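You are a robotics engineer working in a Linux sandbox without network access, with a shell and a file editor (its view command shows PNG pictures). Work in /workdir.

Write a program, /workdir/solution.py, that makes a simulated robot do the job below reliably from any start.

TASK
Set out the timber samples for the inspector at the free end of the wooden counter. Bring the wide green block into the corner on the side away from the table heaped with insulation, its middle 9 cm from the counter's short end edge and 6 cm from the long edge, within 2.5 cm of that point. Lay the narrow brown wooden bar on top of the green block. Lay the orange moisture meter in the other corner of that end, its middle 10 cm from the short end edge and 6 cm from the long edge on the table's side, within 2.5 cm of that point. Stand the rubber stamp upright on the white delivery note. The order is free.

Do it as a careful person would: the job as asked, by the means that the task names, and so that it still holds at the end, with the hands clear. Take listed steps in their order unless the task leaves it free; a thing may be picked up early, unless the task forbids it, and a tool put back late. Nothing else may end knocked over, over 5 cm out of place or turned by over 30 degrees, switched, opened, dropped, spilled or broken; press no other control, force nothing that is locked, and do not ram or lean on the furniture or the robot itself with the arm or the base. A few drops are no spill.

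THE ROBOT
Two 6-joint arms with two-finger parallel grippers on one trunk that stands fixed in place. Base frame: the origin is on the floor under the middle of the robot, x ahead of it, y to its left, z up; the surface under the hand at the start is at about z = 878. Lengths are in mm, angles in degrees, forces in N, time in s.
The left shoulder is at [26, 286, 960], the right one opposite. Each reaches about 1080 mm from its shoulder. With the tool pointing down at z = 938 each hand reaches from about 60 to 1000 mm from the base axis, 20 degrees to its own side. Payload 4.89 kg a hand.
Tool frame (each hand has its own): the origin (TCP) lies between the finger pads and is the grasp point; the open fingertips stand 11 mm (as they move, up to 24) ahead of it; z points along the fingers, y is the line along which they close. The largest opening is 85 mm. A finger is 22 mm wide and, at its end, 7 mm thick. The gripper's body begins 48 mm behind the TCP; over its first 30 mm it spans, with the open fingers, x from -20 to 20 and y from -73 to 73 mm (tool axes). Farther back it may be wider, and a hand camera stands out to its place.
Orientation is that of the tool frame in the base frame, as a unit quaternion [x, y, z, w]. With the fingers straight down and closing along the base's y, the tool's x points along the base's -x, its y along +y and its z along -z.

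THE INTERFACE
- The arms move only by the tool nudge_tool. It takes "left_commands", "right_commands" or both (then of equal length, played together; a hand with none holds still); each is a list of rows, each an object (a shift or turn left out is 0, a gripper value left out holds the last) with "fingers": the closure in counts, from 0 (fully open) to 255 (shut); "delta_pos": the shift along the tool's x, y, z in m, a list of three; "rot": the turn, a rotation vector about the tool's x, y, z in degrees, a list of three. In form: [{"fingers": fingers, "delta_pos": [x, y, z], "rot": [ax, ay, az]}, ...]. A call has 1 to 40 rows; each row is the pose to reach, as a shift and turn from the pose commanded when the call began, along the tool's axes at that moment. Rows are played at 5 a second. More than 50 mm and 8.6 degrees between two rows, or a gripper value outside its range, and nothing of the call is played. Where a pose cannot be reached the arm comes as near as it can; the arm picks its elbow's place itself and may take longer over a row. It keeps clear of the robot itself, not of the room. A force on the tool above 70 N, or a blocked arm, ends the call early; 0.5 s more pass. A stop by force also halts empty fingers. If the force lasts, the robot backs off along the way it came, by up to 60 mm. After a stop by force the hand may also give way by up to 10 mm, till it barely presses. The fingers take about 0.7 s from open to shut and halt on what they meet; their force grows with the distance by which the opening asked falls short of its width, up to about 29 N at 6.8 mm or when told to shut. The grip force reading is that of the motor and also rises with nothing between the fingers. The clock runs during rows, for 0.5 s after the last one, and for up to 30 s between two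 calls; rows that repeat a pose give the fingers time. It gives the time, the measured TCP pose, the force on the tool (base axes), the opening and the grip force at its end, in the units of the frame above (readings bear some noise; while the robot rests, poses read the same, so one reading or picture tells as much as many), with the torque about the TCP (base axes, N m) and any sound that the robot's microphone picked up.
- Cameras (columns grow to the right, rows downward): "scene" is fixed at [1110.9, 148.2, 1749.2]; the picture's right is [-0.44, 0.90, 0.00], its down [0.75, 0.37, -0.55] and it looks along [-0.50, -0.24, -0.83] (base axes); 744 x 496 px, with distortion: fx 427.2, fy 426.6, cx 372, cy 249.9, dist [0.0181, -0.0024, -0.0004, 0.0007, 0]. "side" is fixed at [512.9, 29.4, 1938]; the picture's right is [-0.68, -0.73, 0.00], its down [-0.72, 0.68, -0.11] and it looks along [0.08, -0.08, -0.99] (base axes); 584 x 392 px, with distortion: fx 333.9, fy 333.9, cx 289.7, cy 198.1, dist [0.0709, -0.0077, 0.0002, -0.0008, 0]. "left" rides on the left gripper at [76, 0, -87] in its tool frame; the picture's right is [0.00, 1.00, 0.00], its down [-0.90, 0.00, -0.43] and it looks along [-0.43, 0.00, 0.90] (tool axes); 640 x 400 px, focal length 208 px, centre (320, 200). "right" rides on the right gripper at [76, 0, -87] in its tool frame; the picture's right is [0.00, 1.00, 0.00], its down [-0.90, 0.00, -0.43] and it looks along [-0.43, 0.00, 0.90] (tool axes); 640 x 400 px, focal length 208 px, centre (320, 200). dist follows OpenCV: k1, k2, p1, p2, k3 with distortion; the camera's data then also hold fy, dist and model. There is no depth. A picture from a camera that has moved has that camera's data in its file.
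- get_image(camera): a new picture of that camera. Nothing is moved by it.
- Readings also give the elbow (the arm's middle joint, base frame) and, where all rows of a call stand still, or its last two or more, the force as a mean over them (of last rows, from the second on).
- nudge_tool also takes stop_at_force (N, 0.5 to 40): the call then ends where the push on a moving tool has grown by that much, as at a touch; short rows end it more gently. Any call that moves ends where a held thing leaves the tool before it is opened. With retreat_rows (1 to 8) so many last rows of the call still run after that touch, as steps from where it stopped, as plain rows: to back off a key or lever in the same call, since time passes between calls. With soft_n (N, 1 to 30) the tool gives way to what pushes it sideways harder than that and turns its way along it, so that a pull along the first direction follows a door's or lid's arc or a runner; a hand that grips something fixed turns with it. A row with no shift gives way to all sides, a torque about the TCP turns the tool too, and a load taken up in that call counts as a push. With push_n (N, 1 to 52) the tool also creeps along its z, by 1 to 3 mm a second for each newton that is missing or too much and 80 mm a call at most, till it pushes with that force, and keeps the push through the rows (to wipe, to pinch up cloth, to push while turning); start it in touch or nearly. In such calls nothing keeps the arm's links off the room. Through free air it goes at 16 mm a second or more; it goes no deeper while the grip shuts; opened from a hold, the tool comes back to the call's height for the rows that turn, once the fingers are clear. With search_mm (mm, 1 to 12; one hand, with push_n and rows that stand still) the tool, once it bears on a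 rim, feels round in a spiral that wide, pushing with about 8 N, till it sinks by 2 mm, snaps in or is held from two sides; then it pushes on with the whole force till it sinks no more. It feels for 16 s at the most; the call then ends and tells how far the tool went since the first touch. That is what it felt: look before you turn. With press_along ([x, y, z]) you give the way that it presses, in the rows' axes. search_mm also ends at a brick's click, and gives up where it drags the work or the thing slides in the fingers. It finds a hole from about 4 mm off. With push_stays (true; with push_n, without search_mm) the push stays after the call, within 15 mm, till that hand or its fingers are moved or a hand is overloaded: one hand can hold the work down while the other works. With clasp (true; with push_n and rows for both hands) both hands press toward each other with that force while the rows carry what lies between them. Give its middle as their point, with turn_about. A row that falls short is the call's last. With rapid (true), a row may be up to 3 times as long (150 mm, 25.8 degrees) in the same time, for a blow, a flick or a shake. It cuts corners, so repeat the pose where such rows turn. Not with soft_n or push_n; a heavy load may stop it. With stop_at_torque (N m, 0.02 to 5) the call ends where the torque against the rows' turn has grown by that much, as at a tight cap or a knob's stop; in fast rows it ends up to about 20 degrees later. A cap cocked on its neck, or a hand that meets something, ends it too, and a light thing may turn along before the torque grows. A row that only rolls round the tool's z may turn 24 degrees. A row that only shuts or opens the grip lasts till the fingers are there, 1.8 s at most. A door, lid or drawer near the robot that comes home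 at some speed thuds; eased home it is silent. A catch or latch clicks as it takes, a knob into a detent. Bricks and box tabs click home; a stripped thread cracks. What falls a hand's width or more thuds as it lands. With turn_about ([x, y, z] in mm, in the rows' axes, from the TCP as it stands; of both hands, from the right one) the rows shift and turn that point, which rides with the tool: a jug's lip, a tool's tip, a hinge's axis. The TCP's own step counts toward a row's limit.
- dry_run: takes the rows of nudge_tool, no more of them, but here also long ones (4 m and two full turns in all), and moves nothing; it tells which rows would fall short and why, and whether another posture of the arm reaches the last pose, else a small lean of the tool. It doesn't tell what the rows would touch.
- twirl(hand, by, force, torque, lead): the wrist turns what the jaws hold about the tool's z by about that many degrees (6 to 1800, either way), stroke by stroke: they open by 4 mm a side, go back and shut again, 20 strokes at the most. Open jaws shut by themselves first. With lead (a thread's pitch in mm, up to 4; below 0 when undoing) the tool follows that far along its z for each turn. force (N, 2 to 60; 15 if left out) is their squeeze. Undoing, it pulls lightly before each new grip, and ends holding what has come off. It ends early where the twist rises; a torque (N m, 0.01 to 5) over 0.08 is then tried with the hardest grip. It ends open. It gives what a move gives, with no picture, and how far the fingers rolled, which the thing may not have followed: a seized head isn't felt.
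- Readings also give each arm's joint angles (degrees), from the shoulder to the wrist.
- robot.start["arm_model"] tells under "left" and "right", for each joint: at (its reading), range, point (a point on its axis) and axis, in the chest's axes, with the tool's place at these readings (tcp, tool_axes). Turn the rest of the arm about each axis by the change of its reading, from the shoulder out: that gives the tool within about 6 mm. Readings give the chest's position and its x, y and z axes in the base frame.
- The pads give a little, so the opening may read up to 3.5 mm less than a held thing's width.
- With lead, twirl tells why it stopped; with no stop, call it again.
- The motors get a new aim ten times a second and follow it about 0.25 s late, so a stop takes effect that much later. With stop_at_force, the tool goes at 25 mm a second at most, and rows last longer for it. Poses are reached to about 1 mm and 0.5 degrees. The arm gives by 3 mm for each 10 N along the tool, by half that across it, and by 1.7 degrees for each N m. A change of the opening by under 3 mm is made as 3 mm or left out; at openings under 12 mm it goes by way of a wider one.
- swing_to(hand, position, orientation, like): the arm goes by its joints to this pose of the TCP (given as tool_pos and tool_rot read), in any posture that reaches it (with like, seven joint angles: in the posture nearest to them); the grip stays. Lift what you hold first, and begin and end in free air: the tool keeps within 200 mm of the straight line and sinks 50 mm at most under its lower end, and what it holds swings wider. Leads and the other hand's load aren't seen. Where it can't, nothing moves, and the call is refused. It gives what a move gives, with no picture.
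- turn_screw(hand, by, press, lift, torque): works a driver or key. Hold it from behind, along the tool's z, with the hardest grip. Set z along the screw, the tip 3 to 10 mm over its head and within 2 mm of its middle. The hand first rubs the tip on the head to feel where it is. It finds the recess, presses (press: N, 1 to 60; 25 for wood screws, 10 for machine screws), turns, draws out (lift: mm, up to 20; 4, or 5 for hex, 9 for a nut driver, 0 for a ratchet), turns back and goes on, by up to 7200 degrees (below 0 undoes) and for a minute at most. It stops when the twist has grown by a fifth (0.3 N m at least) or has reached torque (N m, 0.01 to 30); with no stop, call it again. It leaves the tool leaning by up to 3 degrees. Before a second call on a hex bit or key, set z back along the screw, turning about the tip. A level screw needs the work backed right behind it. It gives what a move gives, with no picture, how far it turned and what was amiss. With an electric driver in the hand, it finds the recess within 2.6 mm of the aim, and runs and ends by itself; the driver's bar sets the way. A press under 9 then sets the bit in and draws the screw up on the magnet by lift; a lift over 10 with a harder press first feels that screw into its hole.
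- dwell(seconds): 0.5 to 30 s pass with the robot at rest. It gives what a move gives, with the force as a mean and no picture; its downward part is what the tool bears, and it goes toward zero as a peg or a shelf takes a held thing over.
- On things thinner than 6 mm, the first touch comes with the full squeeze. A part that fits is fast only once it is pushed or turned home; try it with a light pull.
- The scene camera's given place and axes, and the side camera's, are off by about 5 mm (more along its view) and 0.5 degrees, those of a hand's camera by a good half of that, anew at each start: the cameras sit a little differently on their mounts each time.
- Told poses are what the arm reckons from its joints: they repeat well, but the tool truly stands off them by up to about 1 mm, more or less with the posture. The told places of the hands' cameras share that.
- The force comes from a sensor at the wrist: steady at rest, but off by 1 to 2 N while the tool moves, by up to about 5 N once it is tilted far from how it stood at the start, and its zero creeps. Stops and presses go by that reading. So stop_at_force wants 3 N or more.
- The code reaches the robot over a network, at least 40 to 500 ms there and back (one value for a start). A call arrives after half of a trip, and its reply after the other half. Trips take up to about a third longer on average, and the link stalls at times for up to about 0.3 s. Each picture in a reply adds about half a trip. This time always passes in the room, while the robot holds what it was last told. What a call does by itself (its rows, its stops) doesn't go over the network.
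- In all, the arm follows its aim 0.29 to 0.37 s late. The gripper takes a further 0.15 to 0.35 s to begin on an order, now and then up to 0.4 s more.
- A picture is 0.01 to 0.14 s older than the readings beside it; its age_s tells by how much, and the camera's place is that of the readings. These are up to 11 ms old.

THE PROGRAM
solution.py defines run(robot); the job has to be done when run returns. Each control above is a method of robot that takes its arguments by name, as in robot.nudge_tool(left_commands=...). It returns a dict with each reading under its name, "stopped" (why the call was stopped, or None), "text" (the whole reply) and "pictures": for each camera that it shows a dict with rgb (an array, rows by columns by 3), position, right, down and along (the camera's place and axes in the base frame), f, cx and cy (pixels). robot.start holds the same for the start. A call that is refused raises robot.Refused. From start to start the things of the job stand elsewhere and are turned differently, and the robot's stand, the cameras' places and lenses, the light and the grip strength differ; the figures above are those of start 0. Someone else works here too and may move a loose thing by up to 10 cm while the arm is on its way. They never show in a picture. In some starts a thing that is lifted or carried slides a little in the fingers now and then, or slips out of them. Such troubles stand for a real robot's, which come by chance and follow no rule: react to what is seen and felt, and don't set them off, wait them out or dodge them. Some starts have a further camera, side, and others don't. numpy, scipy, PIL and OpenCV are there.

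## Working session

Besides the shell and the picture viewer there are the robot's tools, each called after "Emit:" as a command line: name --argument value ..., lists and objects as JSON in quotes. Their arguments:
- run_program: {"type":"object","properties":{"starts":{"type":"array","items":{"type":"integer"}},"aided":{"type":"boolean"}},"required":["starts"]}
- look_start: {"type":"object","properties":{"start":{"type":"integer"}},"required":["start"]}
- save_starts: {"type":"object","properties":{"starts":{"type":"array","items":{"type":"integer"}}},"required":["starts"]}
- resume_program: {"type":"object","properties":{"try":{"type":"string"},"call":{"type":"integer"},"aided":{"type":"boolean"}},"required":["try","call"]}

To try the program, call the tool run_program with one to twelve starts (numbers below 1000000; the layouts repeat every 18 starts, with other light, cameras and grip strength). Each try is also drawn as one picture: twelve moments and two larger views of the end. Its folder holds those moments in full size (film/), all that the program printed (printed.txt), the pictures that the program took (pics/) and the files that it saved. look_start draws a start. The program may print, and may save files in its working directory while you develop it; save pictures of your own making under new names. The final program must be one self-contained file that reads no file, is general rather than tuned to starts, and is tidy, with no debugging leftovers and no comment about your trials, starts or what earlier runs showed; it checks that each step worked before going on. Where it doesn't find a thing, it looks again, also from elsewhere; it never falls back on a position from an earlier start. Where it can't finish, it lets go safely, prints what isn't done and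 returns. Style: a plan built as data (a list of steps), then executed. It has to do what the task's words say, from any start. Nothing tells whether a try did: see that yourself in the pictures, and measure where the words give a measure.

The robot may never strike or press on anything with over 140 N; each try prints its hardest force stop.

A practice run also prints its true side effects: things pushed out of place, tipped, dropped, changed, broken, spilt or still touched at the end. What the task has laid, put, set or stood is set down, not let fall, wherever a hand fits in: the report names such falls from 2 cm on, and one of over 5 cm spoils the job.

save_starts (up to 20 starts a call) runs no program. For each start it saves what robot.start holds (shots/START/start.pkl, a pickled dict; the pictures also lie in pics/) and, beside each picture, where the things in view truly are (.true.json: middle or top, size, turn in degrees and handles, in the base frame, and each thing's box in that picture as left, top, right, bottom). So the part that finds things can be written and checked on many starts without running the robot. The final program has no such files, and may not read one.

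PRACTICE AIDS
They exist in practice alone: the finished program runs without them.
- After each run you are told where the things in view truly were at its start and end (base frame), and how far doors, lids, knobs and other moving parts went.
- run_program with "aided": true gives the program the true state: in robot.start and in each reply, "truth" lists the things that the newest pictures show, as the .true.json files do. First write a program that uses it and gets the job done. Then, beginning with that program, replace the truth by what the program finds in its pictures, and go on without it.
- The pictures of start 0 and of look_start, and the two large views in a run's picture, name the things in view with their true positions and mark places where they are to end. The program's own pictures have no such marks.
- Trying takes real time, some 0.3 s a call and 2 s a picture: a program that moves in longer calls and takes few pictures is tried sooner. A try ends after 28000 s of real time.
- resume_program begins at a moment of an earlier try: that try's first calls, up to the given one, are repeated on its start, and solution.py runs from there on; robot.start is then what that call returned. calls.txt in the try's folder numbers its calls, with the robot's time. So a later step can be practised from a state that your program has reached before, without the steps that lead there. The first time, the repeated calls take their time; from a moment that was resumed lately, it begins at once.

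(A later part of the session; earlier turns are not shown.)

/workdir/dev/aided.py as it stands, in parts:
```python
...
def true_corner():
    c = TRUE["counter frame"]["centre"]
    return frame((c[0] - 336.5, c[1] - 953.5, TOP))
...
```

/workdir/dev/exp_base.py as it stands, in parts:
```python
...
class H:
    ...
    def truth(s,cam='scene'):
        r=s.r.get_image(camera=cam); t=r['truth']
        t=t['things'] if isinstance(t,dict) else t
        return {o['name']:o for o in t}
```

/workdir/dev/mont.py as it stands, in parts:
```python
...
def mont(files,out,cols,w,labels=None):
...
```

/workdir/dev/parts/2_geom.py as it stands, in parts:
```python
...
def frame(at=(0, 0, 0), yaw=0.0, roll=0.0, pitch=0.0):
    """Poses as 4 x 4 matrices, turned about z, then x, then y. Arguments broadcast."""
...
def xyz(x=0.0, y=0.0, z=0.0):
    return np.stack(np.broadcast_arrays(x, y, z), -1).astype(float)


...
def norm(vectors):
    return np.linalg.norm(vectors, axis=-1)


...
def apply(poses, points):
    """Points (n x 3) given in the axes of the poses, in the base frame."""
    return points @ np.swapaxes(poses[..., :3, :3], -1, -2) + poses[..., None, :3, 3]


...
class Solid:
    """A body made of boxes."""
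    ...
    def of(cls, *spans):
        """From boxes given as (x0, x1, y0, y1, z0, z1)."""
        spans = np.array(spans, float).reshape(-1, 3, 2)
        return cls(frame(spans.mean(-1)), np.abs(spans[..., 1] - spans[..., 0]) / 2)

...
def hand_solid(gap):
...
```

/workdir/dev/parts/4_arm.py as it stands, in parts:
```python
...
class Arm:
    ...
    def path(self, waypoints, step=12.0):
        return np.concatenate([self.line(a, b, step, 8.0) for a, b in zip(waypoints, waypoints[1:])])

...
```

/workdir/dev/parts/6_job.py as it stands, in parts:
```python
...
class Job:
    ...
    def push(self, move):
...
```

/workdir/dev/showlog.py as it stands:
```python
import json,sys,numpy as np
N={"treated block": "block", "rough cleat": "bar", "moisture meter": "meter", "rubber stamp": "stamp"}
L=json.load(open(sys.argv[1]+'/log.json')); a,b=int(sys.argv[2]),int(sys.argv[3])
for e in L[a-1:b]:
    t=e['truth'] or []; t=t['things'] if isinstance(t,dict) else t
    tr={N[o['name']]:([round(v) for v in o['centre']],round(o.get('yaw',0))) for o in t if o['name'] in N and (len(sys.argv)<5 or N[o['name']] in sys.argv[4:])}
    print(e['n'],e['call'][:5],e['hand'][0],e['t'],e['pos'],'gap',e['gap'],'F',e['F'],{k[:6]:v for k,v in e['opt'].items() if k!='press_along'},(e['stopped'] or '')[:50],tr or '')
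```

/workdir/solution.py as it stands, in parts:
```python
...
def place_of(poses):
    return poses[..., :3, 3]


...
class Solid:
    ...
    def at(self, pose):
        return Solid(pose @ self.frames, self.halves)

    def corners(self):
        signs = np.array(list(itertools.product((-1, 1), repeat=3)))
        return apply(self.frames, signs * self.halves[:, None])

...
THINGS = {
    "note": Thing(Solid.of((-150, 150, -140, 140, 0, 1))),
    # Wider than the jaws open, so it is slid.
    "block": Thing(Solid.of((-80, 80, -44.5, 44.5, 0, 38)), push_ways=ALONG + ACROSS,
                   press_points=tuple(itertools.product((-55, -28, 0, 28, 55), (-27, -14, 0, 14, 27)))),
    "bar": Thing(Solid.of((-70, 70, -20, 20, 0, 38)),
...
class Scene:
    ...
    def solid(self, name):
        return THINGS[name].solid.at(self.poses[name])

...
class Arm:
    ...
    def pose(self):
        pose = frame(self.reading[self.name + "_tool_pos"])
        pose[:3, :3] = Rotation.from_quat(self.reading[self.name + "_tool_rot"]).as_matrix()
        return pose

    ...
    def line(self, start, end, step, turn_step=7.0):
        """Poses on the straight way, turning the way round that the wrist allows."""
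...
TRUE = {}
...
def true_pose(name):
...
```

```bash
cd /workdir && sed -i 's/"rubber stamp": "stamp"}/"rubber stamp": "stamp","delivery note":"note"}/' dev/showlog.py && python3 dev/showlog.py runs/006_start27 15 47 stamp note| cut -c1-230; python3 dev/showlog.py runs/006_start27 73 130 bar | grep -v get_i | cut -c1-200; grep -i -A3 "side eff\|fall\|fell" runs/006_start27/*.txt | head; ls runs/006_start27
```

```text
15 nudge r 32.7 [470.7, -152.4, 994.8] gap 70.3 F [-0.1, -0.2, -0.4] {}  {'stamp': ([471, -152, 917], -68), 'note': ([720, 10, 878], 0)}
16 nudge r 33.7 [470.7, -152.3, 994.8] gap 70.3 F [0.1, -0.4, -0.1] {}  {'stamp': ([471, -152, 917], -68), 'note': ([720, 10, 878], 0)}
17 nudge r 37.1 [471.6, -152.1, 946.1] gap 70.3 F [-0.4, 0.3, -0.3] {'stop_a': 5}  {'stamp': ([471, -152, 917], -68), 'note': ([720, 10, 878], 0)}
18 get_i r None None gap None F None {'camera': 'right'}  {'stamp': ([471, -152, 917], -68), 'note': ([720, 10, 878], 0)}
19 nudge r 40.0 [471.7, -151.9, 946.2] gap 31.1 F [-0.2, 0.3, 0.3] {}  {'stamp': ([471, -153, 917], -68), 'note': ([720, 10, 878], 0)}
20 nudge r 41.6 [471.3, -152.1, 960.9] gap 30.8 F [0.0, 0.5, -0.8] {'stop_a': 12}  {'stamp': ([470, -152, 932], -63), 'note': ([720, 10, 878], 0)}
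21 nudge r 46.2 [719.4, 9.9, 961.7] gap 30.0 F [-0.1, -0.2, -0.2] {}  {'stamp': ([717, 8, 918], -62), 'note': ([822, 35, 878], 0)}
22 get_i r None None gap None F None {'camera': 'right'}  {'stamp': ([717, 8, 917], -62), 'note': ([822, 35, 878], 0)}
23 nudge r 47.8 [719.7, 9.8, 961.5] gap 30.0 F [-0.1, -0.2, 0.7] {'stop_a': 4} stopped in row 4 (right hand): the force on the to {'stamp': ([718, 8, 917], -62), 'note': ([822, 35, 878], 0)}
24 nudge r 50.0 [719.8, 10.0, 961.4] gap 70.3 F [-0.1, 0.0, 0.0] {}  {'stamp': ([717, 8, 917], -62), 'note': ([822, 35, 878], 0)}
25 nudge r 51.4 [719.8, 9.6, 1006.3] gap 70.3 F [0.0, -0.1, -0.4] {}  {'stamp': ([717, 8, 917], -62), 'note': ([822, 35, 878], 0)}
26 nudge r 53.4 [719.9, 9.7, 1006.3] gap 85.1 F [0.0, -0.1, -0.4] {}  {'stamp': ([717, 8, 917], -62), 'note': ([822, 35, 878], 0)}
27 get_i r None None gap None F None {'camera': 'right'}  {'stamp': ([717, 8, 917], -62), 'note': ([822, 35, 878], 0)}
28 nudge r 59.3 [389.8, -680.4, 1178.3] gap 85.1 F [-0.1, 0.3, 0.1] {}  {'stamp': ([717, 8, 917], -62), 'note': ([822, 35, 878], 0)}
29 nudge l 65.0 [716.9, 7.7, 993.3] gap 85.1 F [0.1, -0.2, 0.1] {}  {'stamp': ([717, 8, 917], -62), 'note': ([822, 35, 878], 0)}
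30 get_i l None None gap None F None {'camera': 'left'}  {'stamp': ([717, 8, 917], -62), 'note': ([822, 35, 878], 0)}
31 nudge l 66.4 [716.7, 7.6, 994.5] gap 85.1 F [0.1, 0.0, -0.2] {}  {'stamp': ([717, 8, 917], -62), 'note': ([822, 35, 878], 0)}
32 nudge l 68.6 [716.7, 7.6, 994.5] gap 70.3 F [-0.1, 0.1, -0.2] {}  {'stamp': ([717, 8, 917], -62), 'note': ([822, 35, 878], 0)}
33 nudge l 69.6 [717.5, 8.4, 994.7] gap 70.3 F [0.0, -0.3, -0.4] {}  {'stamp': ([717, 8, 917], -62), 'note': ([822, 35, 878], 0)}
34 nudge l 73.0 [716.3, 8.1, 946.2] gap 70.3 F [0.1, -0.3, -0.2] {'stop_a': 5}  {'stamp': ([717, 8, 917], -62), 'note': ([822, 35, 878], 0)}
35 get_i l None None gap None F None {'camera': 'left'}  {'stamp': ([717, 8, 917], -62), 'note': ([822, 35, 878], 0)}
36 nudge l 75.6 [716.2, 8.1, 946.4] gap 30.8 F [0.0, -0.3, 0.1] {}  {'stamp': ([717, 8, 917], -62), 'note': ([822, 35, 878], 0)}
37 nudge l 77.3 [717.0, 8.2, 960.9] gap 31.1 F [0.1, -0.2, -1.2] {'stop_a': 12}  {'stamp': ([718, 8, 932], -62), 'note': ([822, 35, 878], 0)}
38 nudge l 79.5 [822.3, 35.7, 961.7] gap 30.8 F [-0.4, -0.6, -1.1] {}  {'stamp': ([823, 35, 933], -68), 'note': ([822, 35, 878], 0)}
39 get_i l None None gap None F None {'camera': 'left'}  {'stamp': ([823, 35, 933], -68), 'note': ([822, 35, 878], 0)}
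40 nudge l 82.5 [822.3, 35.4, 946.5] gap 30.5 F [-0.2, -0.4, 0.3] {'stop_a': 4} stopped in row 10 (left hand): the force on the to {'stamp': ([823, 35, 917], -68), 'note': ([822, 35, 878], 0)}
41 nudge l 84.7 [821.7, 34.6, 946.3] gap 69.7 F [-0.1, -0.5, -0.4] {}  {'stamp': ([823, 34, 917], -68), 'note': ([822, 35, 878], 0)}
42 nudge l 86.4 [821.7, 34.6, 994.5] gap 69.7 F [0.1, -0.5, -0.6] {}  {'stamp': ([823, 34, 917], -68), 'note': ([822, 35, 878], 0)}
43 nudge l 88.4 [821.7, 34.6, 994.7] gap 84.8 F [0.0, -0.5, -0.9] {}  {'stamp': ([823, 34, 917], -68), 'note': ([822, 35, 878], 0)}
44 get_i l None None gap None F None {'camera': 'left'}  {'stamp': ([823, 34, 917], -68), 'note': ([822, 35, 878], 0)}
45 nudge l 93.3 [313.4, 40.5, 994.0] gap 84.8 F [0.3, -0.4, -0.2] {}  {'stamp': ([823, 34, 917], -68), 'note': ([822, 35, 878], 0)}
46 get_i l None None gap None F None {'camera': 'left'}  {'stamp': ([823, 34, 917], -68), 'note': ([822, 35, 878], 0)}
47 nudge l 95.4 [313.7, 40.3, 995.0] gap 84.8 F [0.7, -0.4, -0.4] {}  {'stamp': ([823, 34, 917], -68), 'note': ([822, 35, 878], 0)}
73 nudge l 163.0 [831.6, 331.5, 995.5] gap 68.9 F [0.1, 0.1, -0.4] {}  {'bar': ([833, 317, 897], -83)}
74 nudge l 168.2 [830.6, 331.6, 910.4] gap 68.9 F [-0.2, -0.3, -0.1] {'stop_a': 5}  {'bar': ([833, 317, 897], -83)}
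76 nudge l 170.8 [830.7, 331.5, 910.7] gap 40.0 F [-1.0, 0.0, 3.0] {}  {'bar': ([833, 317, 897], -83)}
77 nudge l 172.4 [830.6, 332.0, 924.7] gap 40.0 F [-0.3, -0.4, -1.9] {'stop_a': 12}  {'bar': ([833, 317, 911], -83)}
78 nudge l 176.9 [620.8, 115.1, 950.5] gap 0.0 F [-0.1, 0.3, -0.9] {} stopped in row 20 (left hand): the held thing left {'bar': ([660, 149, 897], -88)}
80 nudge l 179.5 [620.8, 114.9, 950.5] gap 68.0 F [0.1, 0.6, -0.9] {}  {'bar': ([660, 149, 897], -88)}
81 nudge l 180.9 [620.8, 114.7, 995.8] gap 68.0 F [-0.1, 0.4, -1.2] {}  {'bar': ([660, 149, 897], -88)}
82 nudge l 183.1 [620.8, 114.6, 995.7] gap 84.8 F [0.0, 0.6, -1.0] {}  {'bar': ([660, 149, 897], -88)}
84 nudge l 188.1 [388.8, 679.8, 1179.4] gap 84.8 F [0.3, -0.4, -0.7] {}  {'bar': ([660, 149, 897], -88)}
85 nudge r 194.3 [660.4, 149.7, 994.9] gap 85.1 F [-0.2, -0.3, -0.1] {}  {'bar': ([660, 149, 897], -88)}
87 nudge r 195.6 [659.5, 148.7, 995.5] gap 85.1 F [0.1, 0.4, 0.5] {}  {'bar': ([660, 149, 897], -88)}
88 nudge r 197.7 [659.5, 148.7, 995.5] gap 68.3 F [0.1, 0.6, 0.6] {}  {'bar': ([660, 149, 897], -88)}
89 nudge r 198.7 [660.3, 149.5, 995.5] gap 68.3 F [0.0, 0.1, 0.0] {}  {'bar': ([660, 149, 897], -88)}
90 nudge r 203.9 [659.7, 149.1, 910.8] gap 68.3 F [0.0, 0.8, -0.2] {'stop_a': 5}  {'bar': ([660, 149, 897], -88)}
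92 nudge r 206.5 [659.6, 149.1, 910.9] gap 40.0 F [-0.4, 0.4, 0.1] {}  {'bar': ([660, 150, 897], -88)}
93 nudge r 208.1 [660.3, 148.4, 924.8] gap 40.0 F [0.0, -0.2, -1.2] {'stop_a': 12}  {'bar': ([661, 149, 911], -88)}
94 nudge r 210.2 [580.7, 68.3, 944.5] gap 4.5 F [0.1, 0.7, -0.5] {} stopped in row 8 (right hand): the held thing left {'bar': ([616, 105, 897], -88)}
96 nudge r 212.8 [580.6, 68.3, 944.8] gap 68.0 F [0.3, 1.0, -0.2] {}  {'bar': ([616, 105, 897], -88)}
97 nudge r 214.4 [580.1, 68.3, 994.9] gap 68.0 F [-0.2, 0.1, -0.4] {}  {'bar': ([616, 105, 897], -88)}
98 nudge r 216.4 [580.2, 68.3, 994.9] gap 85.1 F [-0.2, -0.1, -0.4] {}  {'bar': ([616, 105, 897], -88)}
100 nudge r 218.1 [616.1, 105.1, 995.5] gap 85.1 F [-0.9, -0.3, -0.3] {}  {'bar': ([616, 105, 897], -88)}
102 nudge r 219.4 [616.3, 105.3, 995.2] gap 85.1 F [0.1, -0.5, -0.4] {}  {'bar': ([616, 105, 897], -88)}
103 nudge r 221.4 [616.2, 105.2, 995.2] gap 68.0 F [-0.2, -0.1, -0.1] {}  {'bar': ([616, 105, 897], -88)}
104 nudge r 222.4 [616.4, 105.2, 995.2] gap 68.0 F [-0.5, 0.3, 0.0] {}  {'bar': ([616, 105, 897], -88)}
105 nudge r 227.7 [616.5, 104.7, 910.6] gap 68.0 F [-0.1, 0.0, 0.4] {'stop_a': 5}  {'bar': ([616, 105, 897], -88)}
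107 nudge r 230.1 [616.5, 104.6, 910.6] gap 40.0 F [-0.1, -0.4, 0.5] {}  {'bar': ([617, 105, 897], -88)}
108 nudge r 231.7 [615.2, 105.3, 925.4] gap 40.0 F [0.2, -0.1, -1.4] {'stop_a': 12}  {'bar': ([616, 106, 912], -88)}
109 nudge r 233.9 [531.6, 21.2, 952.9] gap 0.0 F [0.1, 0.7, -0.6] {} stopped in row 9 (right hand): the held thing left {'bar': ([555, 52, 897], -93)}
111 nudge r 236.4 [531.5, 20.9, 952.7] gap 68.3 F [0.3, 0.8, 0.0] {}  {'bar': ([555, 52, 897], -93)}
112 nudge r 237.8 [530.9, 20.9, 997.4] gap 68.3 F [0.0, 0.4, -0.9] {}  {'bar': ([555, 52, 897], -93)}
113 nudge r 240.0 [530.9, 20.9, 997.9] gap 85.1 F [0.1, 0.4, -1.0] {}  {'bar': ([555, 52, 897], -93)}
115 nudge r 241.5 [555.0, 52.6, 995.0] gap 85.1 F [-0.2, 0.0, -0.4] {}  {'bar': ([555, 52, 897], -93)}
117 nudge r 242.8 [555.0, 51.2, 995.3] gap 85.1 F [-0.3, 0.2, -0.5] {}  {'bar': ([555, 52, 897], -93)}
118 nudge r 244.8 [555.1, 51.1, 995.3] gap 68.3 F [-0.1, 0.3, -0.3] {}  {'bar': ([555, 52, 897], -93)}
119 nudge r 245.9 [554.9, 52.4, 995.5] gap 68.3 F [-0.1, 0.0, -0.4] {}  {'bar': ([555, 52, 897], -93)}
120 nudge r 251.1 [554.8, 52.6, 910.5] gap 68.3 F [0.3, -0.2, 0.4] {'stop_a': 5}  {'bar': ([555, 52, 897], -93)}
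122 nudge r 253.5 [555.2, 52.3, 910.6] gap 40.0 F [0.4, -0.1, 0.2] {}  {'bar': ([556, 51, 897], -93)}
123 nudge r 255.1 [555.0, 51.7, 925.3] gap 40.0 F [0.2, -0.1, -1.5] {'stop_a': 12}  {'bar': ([556, 51, 912], -93)}
124 nudge r 257.1 [500.8, -10.7, 963.5] gap 40.0 F [0.4, 0.7, -1.1] {}  {'bar': ([502, -11, 944], -92)}
125 nudge r 259.7 [409.0, -111.0, 962.8] gap 40.0 F [0.2, 0.5, -1.1] {}  {'bar': ([410, -112, 944], -90)}
127 nudge r 262.2 [408.8, -111.1, 954.1] gap 40.0 F [-1.3, 0.4, 2.4] {'stop_a': 4} stopped in row 8 (right hand): the force on the to {'bar': ([409, -112, 935], -90)}
128 nudge r 264.9 [408.8, -111.1, 954.1] gap 68.0 F [-0.2, 0.4, 0.1] {}  {'bar': ([409, -112, 935], -90)}
129 nudge r 266.5 [408.6, -111.2, 999.2] gap 68.0 F [-0.2, 0.3, -0.8] {}  {'bar': ([409, -112, 935], -90)}
130 nudge r 268.7 [408.7, -111.2, 999.1] gap 85.1 F [-0.2, 0.2, -0.8] {}  {'bar': ([409, -112, 935], -90)}
calls.txt
film
film.png
log.json
pics
printed.txt
solution.py
```

View /workdir/runs/006_start27/film.png

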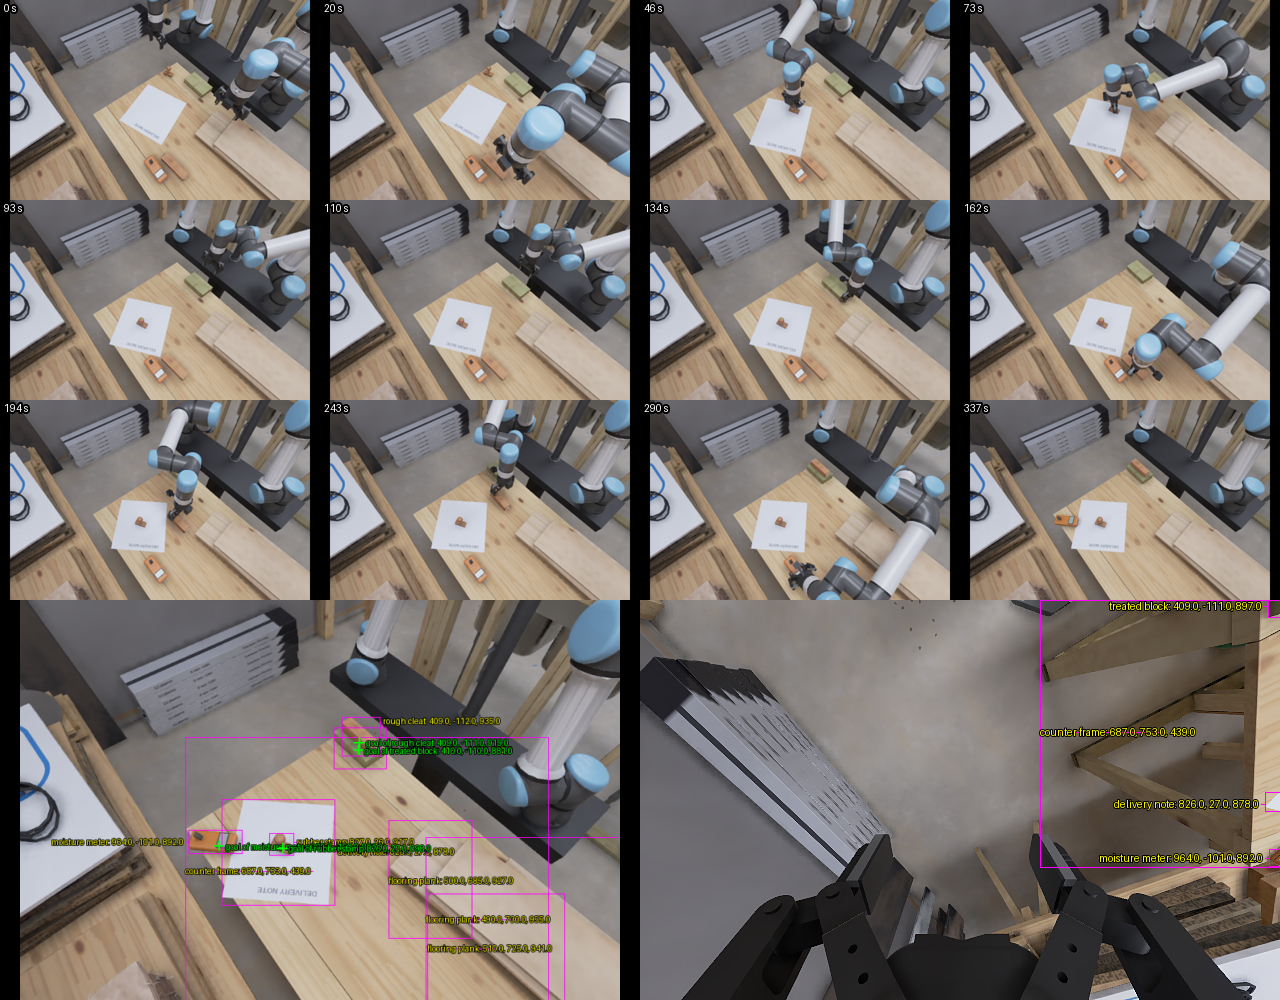

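```bash
cd /workdir && cat > dev/slides.py <<'E'
import json,sys,glob,numpy as np
N={"rough cleat": "bar", "moisture meter": "meter", "rubber stamp": "stamp"}
for d in sorted(sum((glob.glob(a) for a in sys.argv[1:]),[])):
    L=[e for e in json.load(open(d+'/log.json')) if e['call']=='nudge_tool']
    held=None
    for p,e in zip(L,L[1:]):
        t=e['truth'] or []; t=t['things'] if isinstance(t,dict) else t
        t={N[o['name']]:o for o in t if o['name'] in N}
        if held is None and p['gap']>e['gap']+8 and 20<e['gap']<64 and e['pos'][2]<960 and t:
            n=min(t,key=lambda n:np.linalg.norm(np.subtract(t[n]['centre'],e['pos'])))
            held=n; z0=t[n]['centre'][2]-e['pos'][2]; zp=e['pos'][2]; out=[]; t0=e['t']; g0=e['gap']
        elif held:
            if held in t: out.append((round(e['t']-t0,1),round(e['pos'][2]-zp),round(t[held]['centre'][2]-e['pos'][2]-z0),e['gap']))
            if abs(e['gap']-g0)>9:
                if max(abs(o[2]) for o in out)>2: print(d[5:],held,g0,out)
                held=None
E
python3 dev/slides.py 'runs/005_*' 'runs/006_*'; cat runs/006_start30/calls.txt | sed -n 118,128p | cut -c1-300
```

```text
005_start0 bar 40.0 [(1.6, 15, 0, 40.0), (9.6, 54, -10, 40.0), (12.4, 52, -10, 40.0), (13.9, 48, -10, 40.0), (15.9, 48, -10, 68.3)]
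005_start0 meter 56.4 [(1.6, 14, 0, 56.4), (6.6, 15, -15, 56.4), (7.8, 15, -15, 56.4), (10.0, 15, -15, 84.3)]
005_start4 meter 62.1 [(1.5, 7, 0, 61.5), (4.5, 12, -2, 60.0), (7.4, 11, -4, 58.5), (9.3, 4, -4, 58.5), (11.2, 4, -6, 84.3)]
005_start4 meter 56.1 [(1.6, 15, 0, 56.1), (7.3, 16, -2, 56.1), (9.9, 3, -3, 56.1), (11.9, 3, -3, 85.2)]
006_start21 stamp 31.2 [(1.9, 15, 0, 31.2), (7.8, 15, -15, 30.8), (10.1, 15, -14, 30.8), (12.6, 14, -14, 69.5)]
006_start27 stamp 31.1 [(1.6, 15, 0, 30.8), (6.2, 16, -14, 30.0), (7.8, 15, -15, 30.0), (10.0, 15, -15, 70.3)]
006_start27 bar 40.0 [(1.6, 14, 0, 40.0), (6.1, 40, -40, 0.0)]
006_start27 bar 40.0 [(1.6, 14, 0, 40.0), (3.7, 34, -34, 4.5)]
006_start27 bar 40.0 [(1.6, 15, 0, 40.0), (3.8, 42, -42, 0.0)]
006_start27 bar 40.0 [(1.6, 15, 0, 40.0), (3.6, 53, -6, 40.0), (6.2, 52, -5, 40.0), (8.7, 44, -6, 40.0), (11.4, 44, -6, 68.0)]
006_start28 meter 56.1 [(3.1, 45, 0, 56.1), (8.0, 45, 0, 56.1), (12.3, 44, -3, 56.1), (13.4, 14, -4, 56.1), (15.5, 8, -3, 56.1), (17.4, 8, -8, 85.3)]
006_start29 bar 40.0 [(1.5, 13, 1, 40.0), (3.5, 43, -43, 4.8)]
006_start29 bar 40.0 [(1.5, 15, 0, 40.0), (3.6, 32, -32, 2.4)]
006_start29 meter 56.0 [(1.6, 14, 0, 56.0), (10.3, 14, -12, 56.0), (11.7, 14, -12, 56.0), (13.8, 14, -14, 84.4)]
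006_start30 bar 40.0 [(2.6, 39, -39, 0.0)]
006_start30 bar 40.0 [(5.1, 82, 0, 40.0), (13.0, 84, 0, 40.0), (14.3, 54, -4, 40.0), (17.0, 41, -3, 40.0), (19.3, 41, -3, 68.4)]
006_start32 bar 40.1 [(1.5, 14, -14, 40.1), (6.8, 51, -14, 40.1), (9.7, 52, -14, 40.1), (11.2, 52, -14, 40.1), (13.3, 52, -14, 67.9)]
006_start32 meter 58.8 [(1.5, 14, 0, 58.8), (6.0, 16, -1, 58.1), (8.6, 3, -2, 58.1), (10.7, 3, -3, 85.2)]
006_start32 meter 55.9 [(1.5, 15, 0, 55.9), (7.3, 17, -16, 55.9), (8.9, 16, -16, 55.9), (11.0, 16, -16, 85.2)]
118 246.2 s nudge_tool
119 246.4 s get_image
120 248.9 s nudge_tool
121 251.2 s nudge_tool
122 252.9 s nudge_tool
123 254.9 s nudge_tool
124 255.1 s get_image
125 261.7 s nudge_tool
126 262.7 s nudge_tool
127 267.2 s nudge_tool
128 267.4 s get_image
```

```bash
cd /workdir
cat > dev/data.py <<'E'
"""Pictures of logged runs with truth."""
import json,glob,os,pickle,numpy as np,cv2
from PIL import Image
def load(run):
    L=json.load(open(run+'/log.json'))
    files=sorted((f for f in glob.glob(run+'/pics/*.png') if not os.path.basename(f).startswith('000')),key=lambda f:int(os.path.basename(f).split('_')[0]))
    out=[]; last={}; seen={}; k=0
    for e in L:
        t=e['truth'] or []; t=t['things'] if isinstance(t,dict) else t
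        if e['call']=='get_image':
            f=files[k]; k+=1; assert e['cam'] in f
            out.append(dict(file=f,cam=e['cam'],n=e['n'],truth={**seen,**{o['name']:o for o in t}},now={o['name'] for o in t},hand=last.get(e['cam']),entry=e))
        else: last[e['hand']]=e
        seen.update({o['name']:o for o in t})
    return out
def picture(f):
    j=json.load(open(f[:-4]+'.json')); j['rgb']=np.array(Image.open(f).convert('RGB')); return j
E
python3 - <<'E'
import sys; sys.path.insert(0,'/workdir/dev')
from data import *; from mont import mont
D=load('runs/006_start32'); print(json.load(open(D[0]['file'][:-4]+'.json')))
fs=[d['file'] for d in D if d['hand']['pos'][2]<975 and d['hand']['gap']>10]
D=load('runs/006_start21'); fs+=[d['file'] for d in D if d['hand']['pos'][2]<975][:4]
mont(fs[:12],'dev/m1.png',4,480)
print(json.dumps(D[-1]['truth']['rubber stamp'])); print(json.dumps(D[-1]['truth']['moisture meter']))
E
```

```text
{'position': [740.2, -215.9, 1266.2], 'right': [-0.2839, 0.9588, 0.0036], 'down': [0.7829, 0.2297, 0.5781], 'along': [0.5536, 0.167, -0.8159], 'f': 207.6, 'cx': 320.0, 'cy': 200.0, 'age_s': 0.031}
{"name": "rubber stamp", "centre": [668.0, 15.0, 917.0], "size": [62.0, 32.0, 78.0], "yaw": 56.0, "tilt": 0, "foot_top_z": [878.0, 956.0], "handles": [[668.0, 15.0, 939.0]]}
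{"name": "moisture meter", "centre": [914.0, -99.0, 892.0], "size": [56.0, 143.0, 28.0], "yaw": 30.0, "tilt": 0, "foot_top_z": [878.0, 906.0]}
```

View /workdir/dev/m1.png

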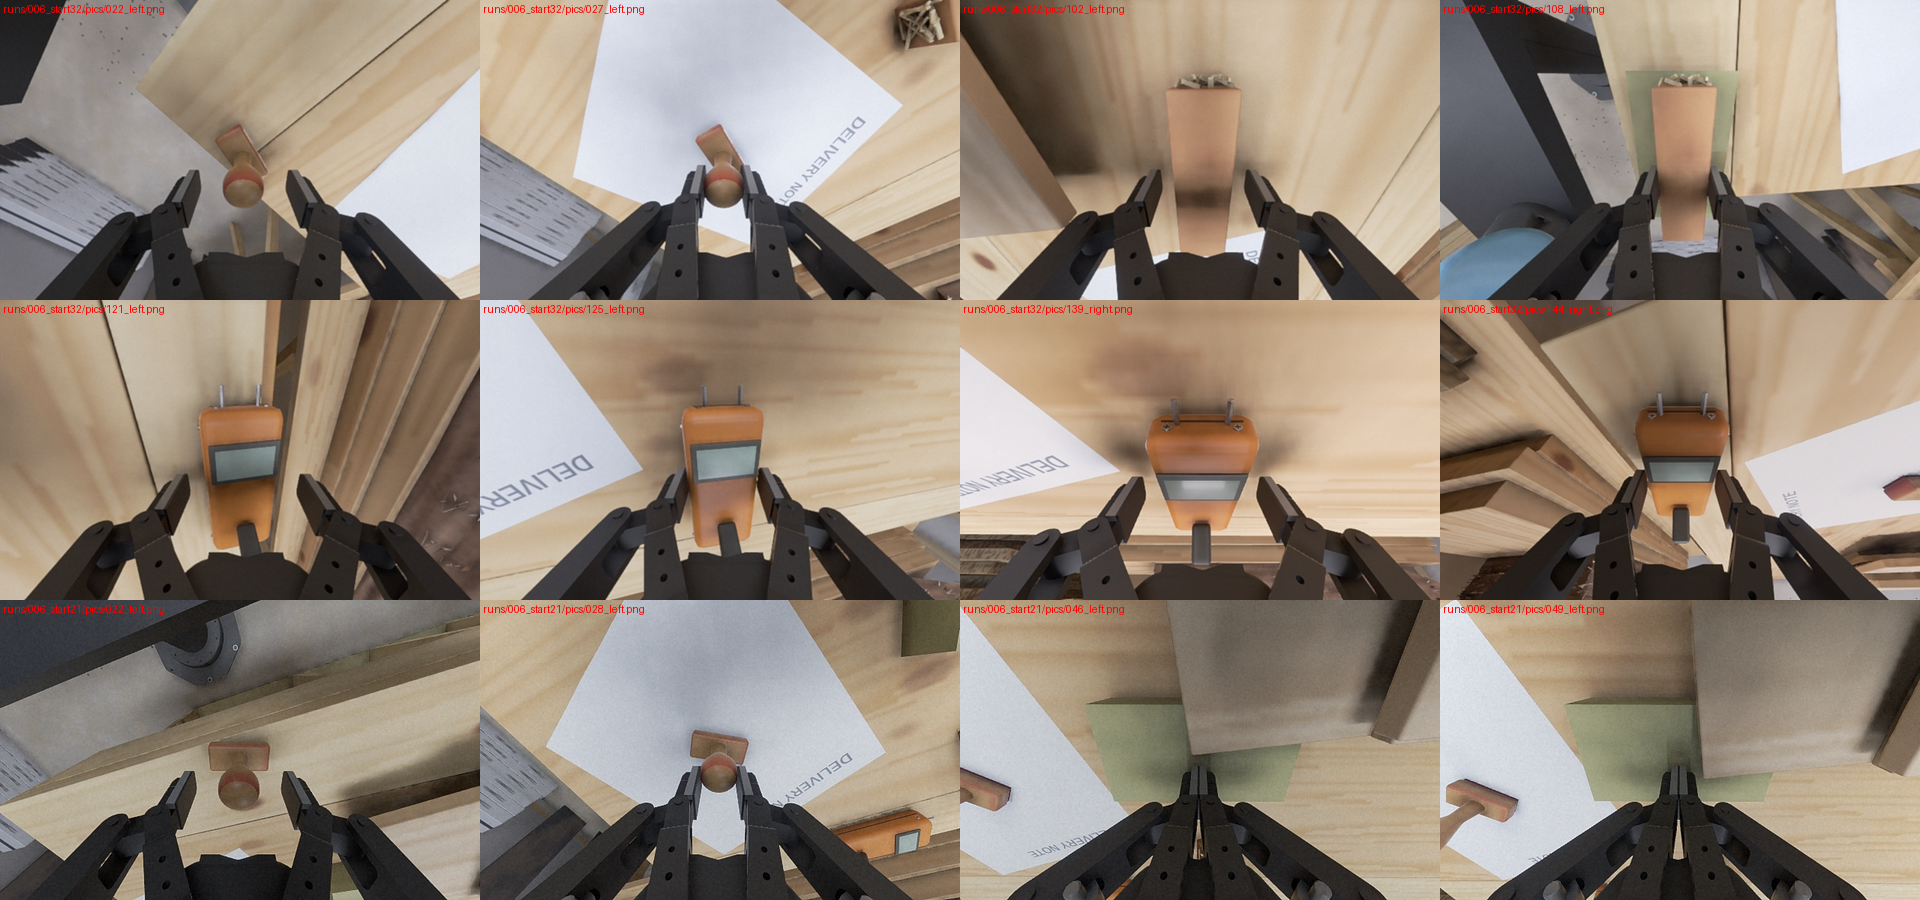

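```bash
cd /workdir && cat > /tmp/t.py <<'E'
import sys; sys.path[:0]=['/workdir','/workdir/dev']
from data import *; from mont import mont
import solution as S
def proj(p,P):
    q=(P-p['position'])@np.array([p['right'],p['down'],p['along']]).T
    return q[...,:2]/q[...,2:]*p['f']+(p['cx'],p['cy'])
ims=[]
for run in ('runs/006_start32','runs/006_start27','runs/005_start0'):
  D=load(run)
  for name in('stamp','bar','meter'):
    c=[]
    for d in D:
        S.TRUE.clear(); S.TRUE.update(d['truth'])
        try: pose=S.true_pose(name)
        except: continue
        p=picture(d['file']); uv=proj(p,S.THINGS[name].solid.at(pose).corners()); dist=np.linalg.norm(S.place_of(pose)-p['position'])
        u=uv.reshape(-1,2)
        if u.min()>0 and u[:,0].max()<640 and u[:,1].max()<290 and dist<330 and (S.place_of(pose)-p['position'])@p['along']>0:
            side=np.degrees(np.arccos((p['position'][2]-pose[2,3])/dist)); c.append((side,d,p,uv))
    c.sort(key=lambda a:a[0])
    for side,d,p,uv in (c[0],c[-1]):
        m=uv.reshape(-1,2); c0=(m.min(0)+m.max(0))/2; r=np.ptp(m,axis=0).max()*.65; k=160/r
        A=np.array([[k,0,160-k*c0[0]],[0,k,160-k*c0[1]]]); im=cv2.warpAffine(p['rgb'],A,(320,320),flags=cv2.INTER_CUBIC)
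        for b in uv:
            b=(b-.5-c0)*k+160
            for i in range(8):
                for j in(1,2,4):
                    if not i&j: cv2.line(im,tuple(np.int32(b[i])),tuple(np.int32(b[i|j])),(0,0,255),1,cv2.LINE_AA)
        ims.append(im)
mont(ims,'dev/m1.png',6,320)
E
python3 /tmp/t.py
```

```text
(no output)
```

View /workdir/dev/m1.png

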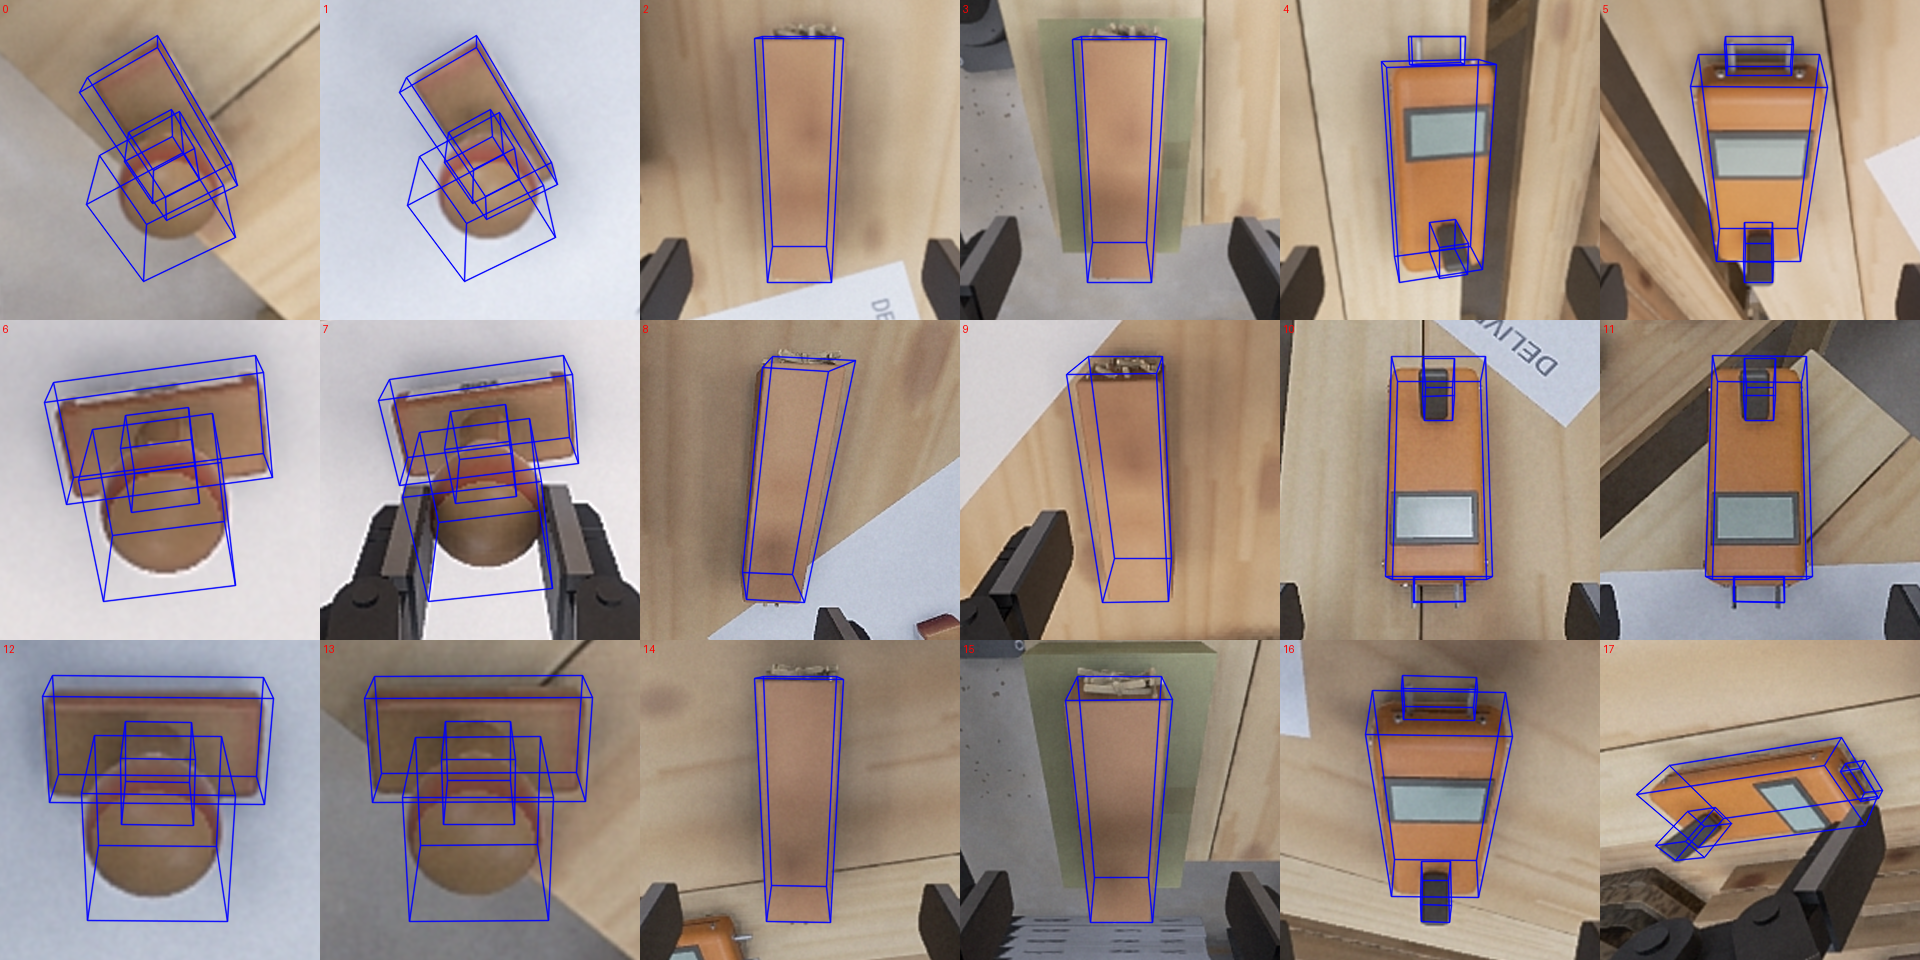

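```bash
cd /workdir && cat > /tmp/t.py <<'E'
import sys; sys.path[:0]=['/workdir','/workdir/dev']
from data import *; import solution as S, pickle
def proj(p,P):
    q=(P-p['position'])@np.array([p['right'],p['down'],p['along']]).T
    return q[...,:2]/np.maximum(q[...,2:],1)*p['f']+(p['cx'],p['cy'])-.5
def fill(m,p,solid,v):
    for c in solid.corners():
        P=np.concatenate([np.linspace(a,b,12) for a in c for b in c])
        P=P[(P-p['position'])@p['along']>8]
        if len(P)>2: cv2.fillConvexPoly(m,cv2.convexHull(np.int32(np.clip(proj(p,P),-5000,5000))),v)
names=['other','counter','note','planks','block','bar','meter','stamp','hand']
rows=[]
for run in sorted(glob.glob('runs/00[56]_*')):
  for d in load(run)[::2]:
    S.TRUE.clear(); S.TRUE.update(d['truth']); p=picture(d['file']); m=np.zeros((400,640),np.uint8)
    try: poses={n:S.true_pose(n) for n in names[2:8]}
    except: continue
    fill(m,p,S.Solid.of((0,673,0,1200,0,0)).at(S.true_corner()),1)
    for n in('note','block','bar','meter','stamp','planks'):
        s=S.THINGS[n].solid
        if n=='meter': s=S.Solid(s.frames[:1],s.halves[:1])
        if n=='stamp': s=S.Solid.of((-31,31,-16,16,0,20),(-12,12,-12,12,55,68))
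        fill(m,p,s.at(poses[n]),names.index(n))
    h=d['hand']; T=S.frame(h['pos']); T[:3,:3]=S.Rotation.from_quat(h['rot']).as_matrix(); hs=S.hand_solid(h['gap'])
    fill(m,p,S.Solid(hs.frames[:5],hs.halves[:5]).at(T),8)
    L=np.log(cv2.GaussianBlur(p['rgb'].astype(np.float32),(0,0),1)+8); F=np.dstack([L[...,0]-L[...,1],L[...,2]-L[...,1],L[...,1]])
    r={}
    for k,n in enumerate(names):
        e=cv2.erode(np.uint8(m==k),np.ones((7,7)))>0
        if e.sum()>60: r[n]=F[e][np.random.randint(e.sum(),size=300)]
    if 'counter' in r: rows.append((run,d['cam'],r))
pickle.dump(rows,open('/tmp/rows.pkl','wb'))
np.set_printoptions(precision=2,suppress=True,linewidth=200)
print('counter abs',np.percentile([np.median(r['counter'],0) for _,_,r in rows],[1,10,50,90,99],axis=0).T)
for n in names:
    X=np.concatenate([r[n]-np.median(r['counter'],0) for _,_,r in rows if n in r])
    print(n,*np.percentile(X,[2,15,50,85,98],axis=0).T)
ims=np.full((700,1400,3),255,np.uint8); cols=dict(other=(150,150,150),counter=(220,200,0),note=(0,0,255),planks=(255,0,255),block=(0,160,0),bar=(120,50,0),meter=(255,130,0),stamp=(255,0,0))
for _ in range(12):
  for n,c in cols.items():
    X=np.concatenate([r[n][np.random.randint(300,size=6)]-np.median(r['counter'],0) for _,_,r in rows if n in r])
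    u=np.clip(np.int32(250+X[:,0]*700),0,699); v=np.clip(np.int32(400-X[:,1]*500),0,699); ims[v,u]=c
    v=np.clip(np.int32(200-X[:,2]*300),0,699); ims[v,u+700]=c
Image.fromarray(ims).save('dev/m1.png')
E
python3 /tmp/t.py
```

```text
counter abs [[ 0.02  0.06  0.09  0.13  0.16]
 [-0.24 -0.22 -0.16 -0.13 -0.1 ]
 [ 4.96  5.09  5.24  5.37  5.44]]
other [-0.14 -0.11 -0.04  0.07  0.13] [-0.12 -0.05  0.11  0.22  0.26] [-1.53 -0.96 -0.47 -0.17  0.01]
counter [-0.05 -0.02  0.    0.03  0.08] [-0.07 -0.03  0.    0.03  0.06] [-0.72 -0.15  0.    0.07  0.16]
note [-0.16 -0.13 -0.11 -0.09 -0.04] [0.1  0.16 0.2  0.23 0.25] [-0.51  0.13  0.19  0.25  0.37]
planks [-0.06 -0.04 -0.02  0.08  0.15] [-0.15 -0.05  0.07  0.1   0.12] [-1.45 -0.49 -0.01  0.08  0.17]
block [-0.13 -0.11 -0.08 -0.05  0.02] [-0.22 -0.11 -0.06 -0.03 -0.  ] [-0.73 -0.47 -0.2  -0.03  0.04]
bar [0.01 0.08 0.13 0.23 0.31] [-0.26 -0.15 -0.06 -0.03  0.  ] [-0.95 -0.63 -0.3  -0.11  0.  ]
meter [-0.2  -0.01  0.22  0.32  0.37] [-0.44 -0.36 -0.21  0.05  0.18] [-1.05 -0.73 -0.34 -0.15  0.05]
stamp [-0.12  0.05  0.12  0.21  0.38] [-0.19 -0.1  -0.02  0.1   0.24] [-0.88 -0.65 -0.42 -0.18  0.13]
hand [-0.14 -0.09 -0.04  0.03  0.12] [-0.1   0.01  0.13  0.2   0.25] [-2.11 -1.6  -1.22 -0.1   0.19]
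```

View /workdir/dev/m1.png

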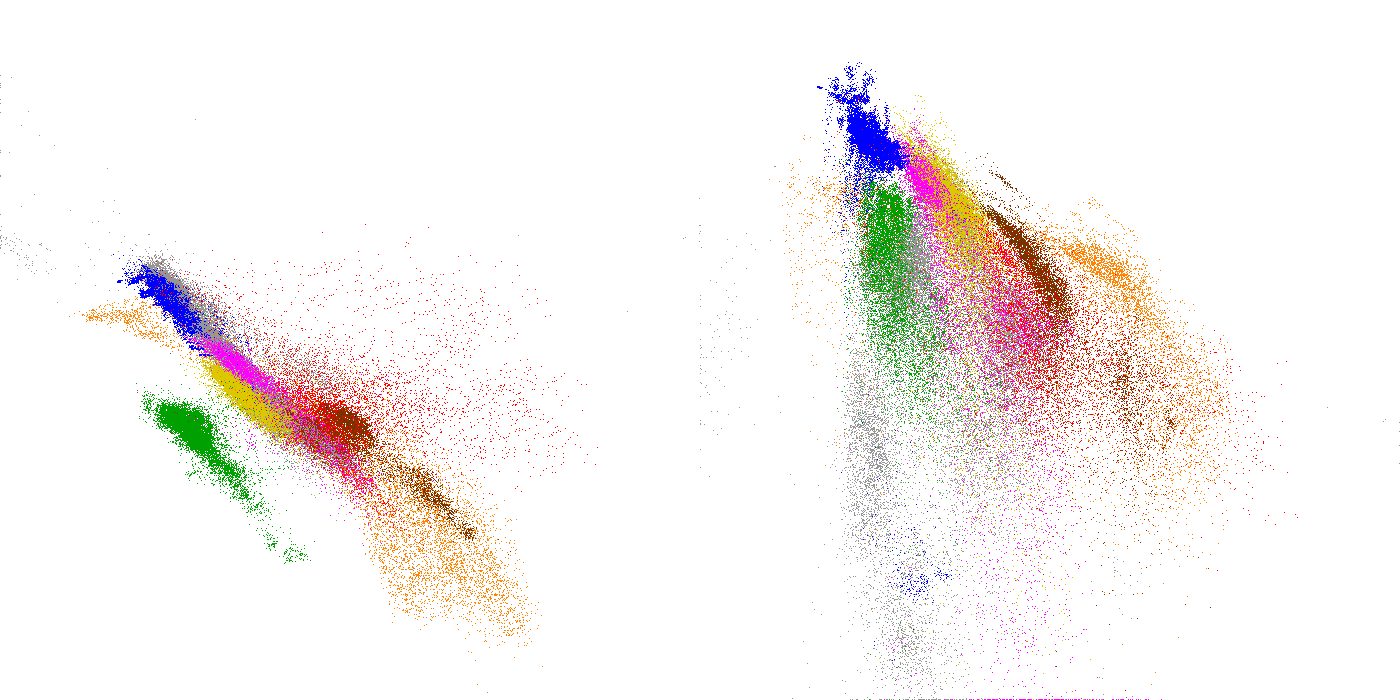

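```bash
cd /workdir && cat > /tmp/t.py <<'E'
import sys; sys.path[:0]=['/workdir','/workdir/dev']
from data import *; import solution as S; from mont import mont
def proj(p,P):
    q=(P-p['position'])@np.array([p['right'],p['down'],p['along']]).T
    return q[...,:2]/np.maximum(q[...,2:],1)*p['f']+(p['cx'],p['cy'])-.5
jobs=[('meter',28,100,200),('meter',22,100,200),('stamp',20,50,200),('stamp',61,50,200),('bar',38,100,200),('block',38,100,200),('planks',56,300,600),('planks',84,300,600)]
acc=[[] for _ in jobs]
for run in sorted(glob.glob('runs/00[56]_*')):
  for d in load(run):
    S.TRUE.clear(); S.TRUE.update(d['truth']); p=None
    for k,(n,z,R,dm) in enumerate(jobs):
        try: pose=S.true_pose(n)
        except: continue
        if n=='planks': pose=pose@S.frame((200,0,0))
        j=json.load(open(d['file'][:-4]+'.json')); v=S.place_of(pose)-j['position']; dist=np.linalg.norm(v); uv=proj(j,S.place_of(pose))
        if dist>dm+100 or -v[2]/dist<.8 or not(100<uv[0]<540 and 60<uv[1]<215) or len(acc[k])>40: continue
        p=p or picture(d['file'])
        x,y=np.meshgrid(np.linspace(-R,R,400),np.linspace(-R,R,400)); uv=proj(p,S.apply(pose,S.xyz(x,y,z).reshape(-1,3))).reshape(400,400,2).astype(np.float32)
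        acc[k].append(cv2.remap(p['rgb'],uv[...,0],uv[...,1],cv2.INTER_LINEAR))
ims=[]
for a,(n,z,R,_) in zip(acc,jobs):
    im=np.uint8(np.median(a,0)); st=10 if R<200 else 50
    for t in range(-R,R+1,st):
        u=int((t+R)/2/R*399); c=(0,0,255) if t%(5*st) else (255,0,0)
        im[:6,u]=c; im[u,:6]=c; im[198:202,u]=c; im[u,198:202]=c
    if n=='planks':
        for c in S.THINGS[n].solid.corners():
            if abs(c[:,2].max()-z)<15: cv2.polylines(im,[np.int32((c[[0,2,6,4],:2]-(200,0)+R)/2/R*399)],True,(0,160,0),1)
    ims.append(im)
mont(ims,'dev/m1.png',4,400,[f'{j} {len(a)}' for j,a in zip(jobs,acc)])
E
python3 /tmp/t.py
```

```text
(no output)
```

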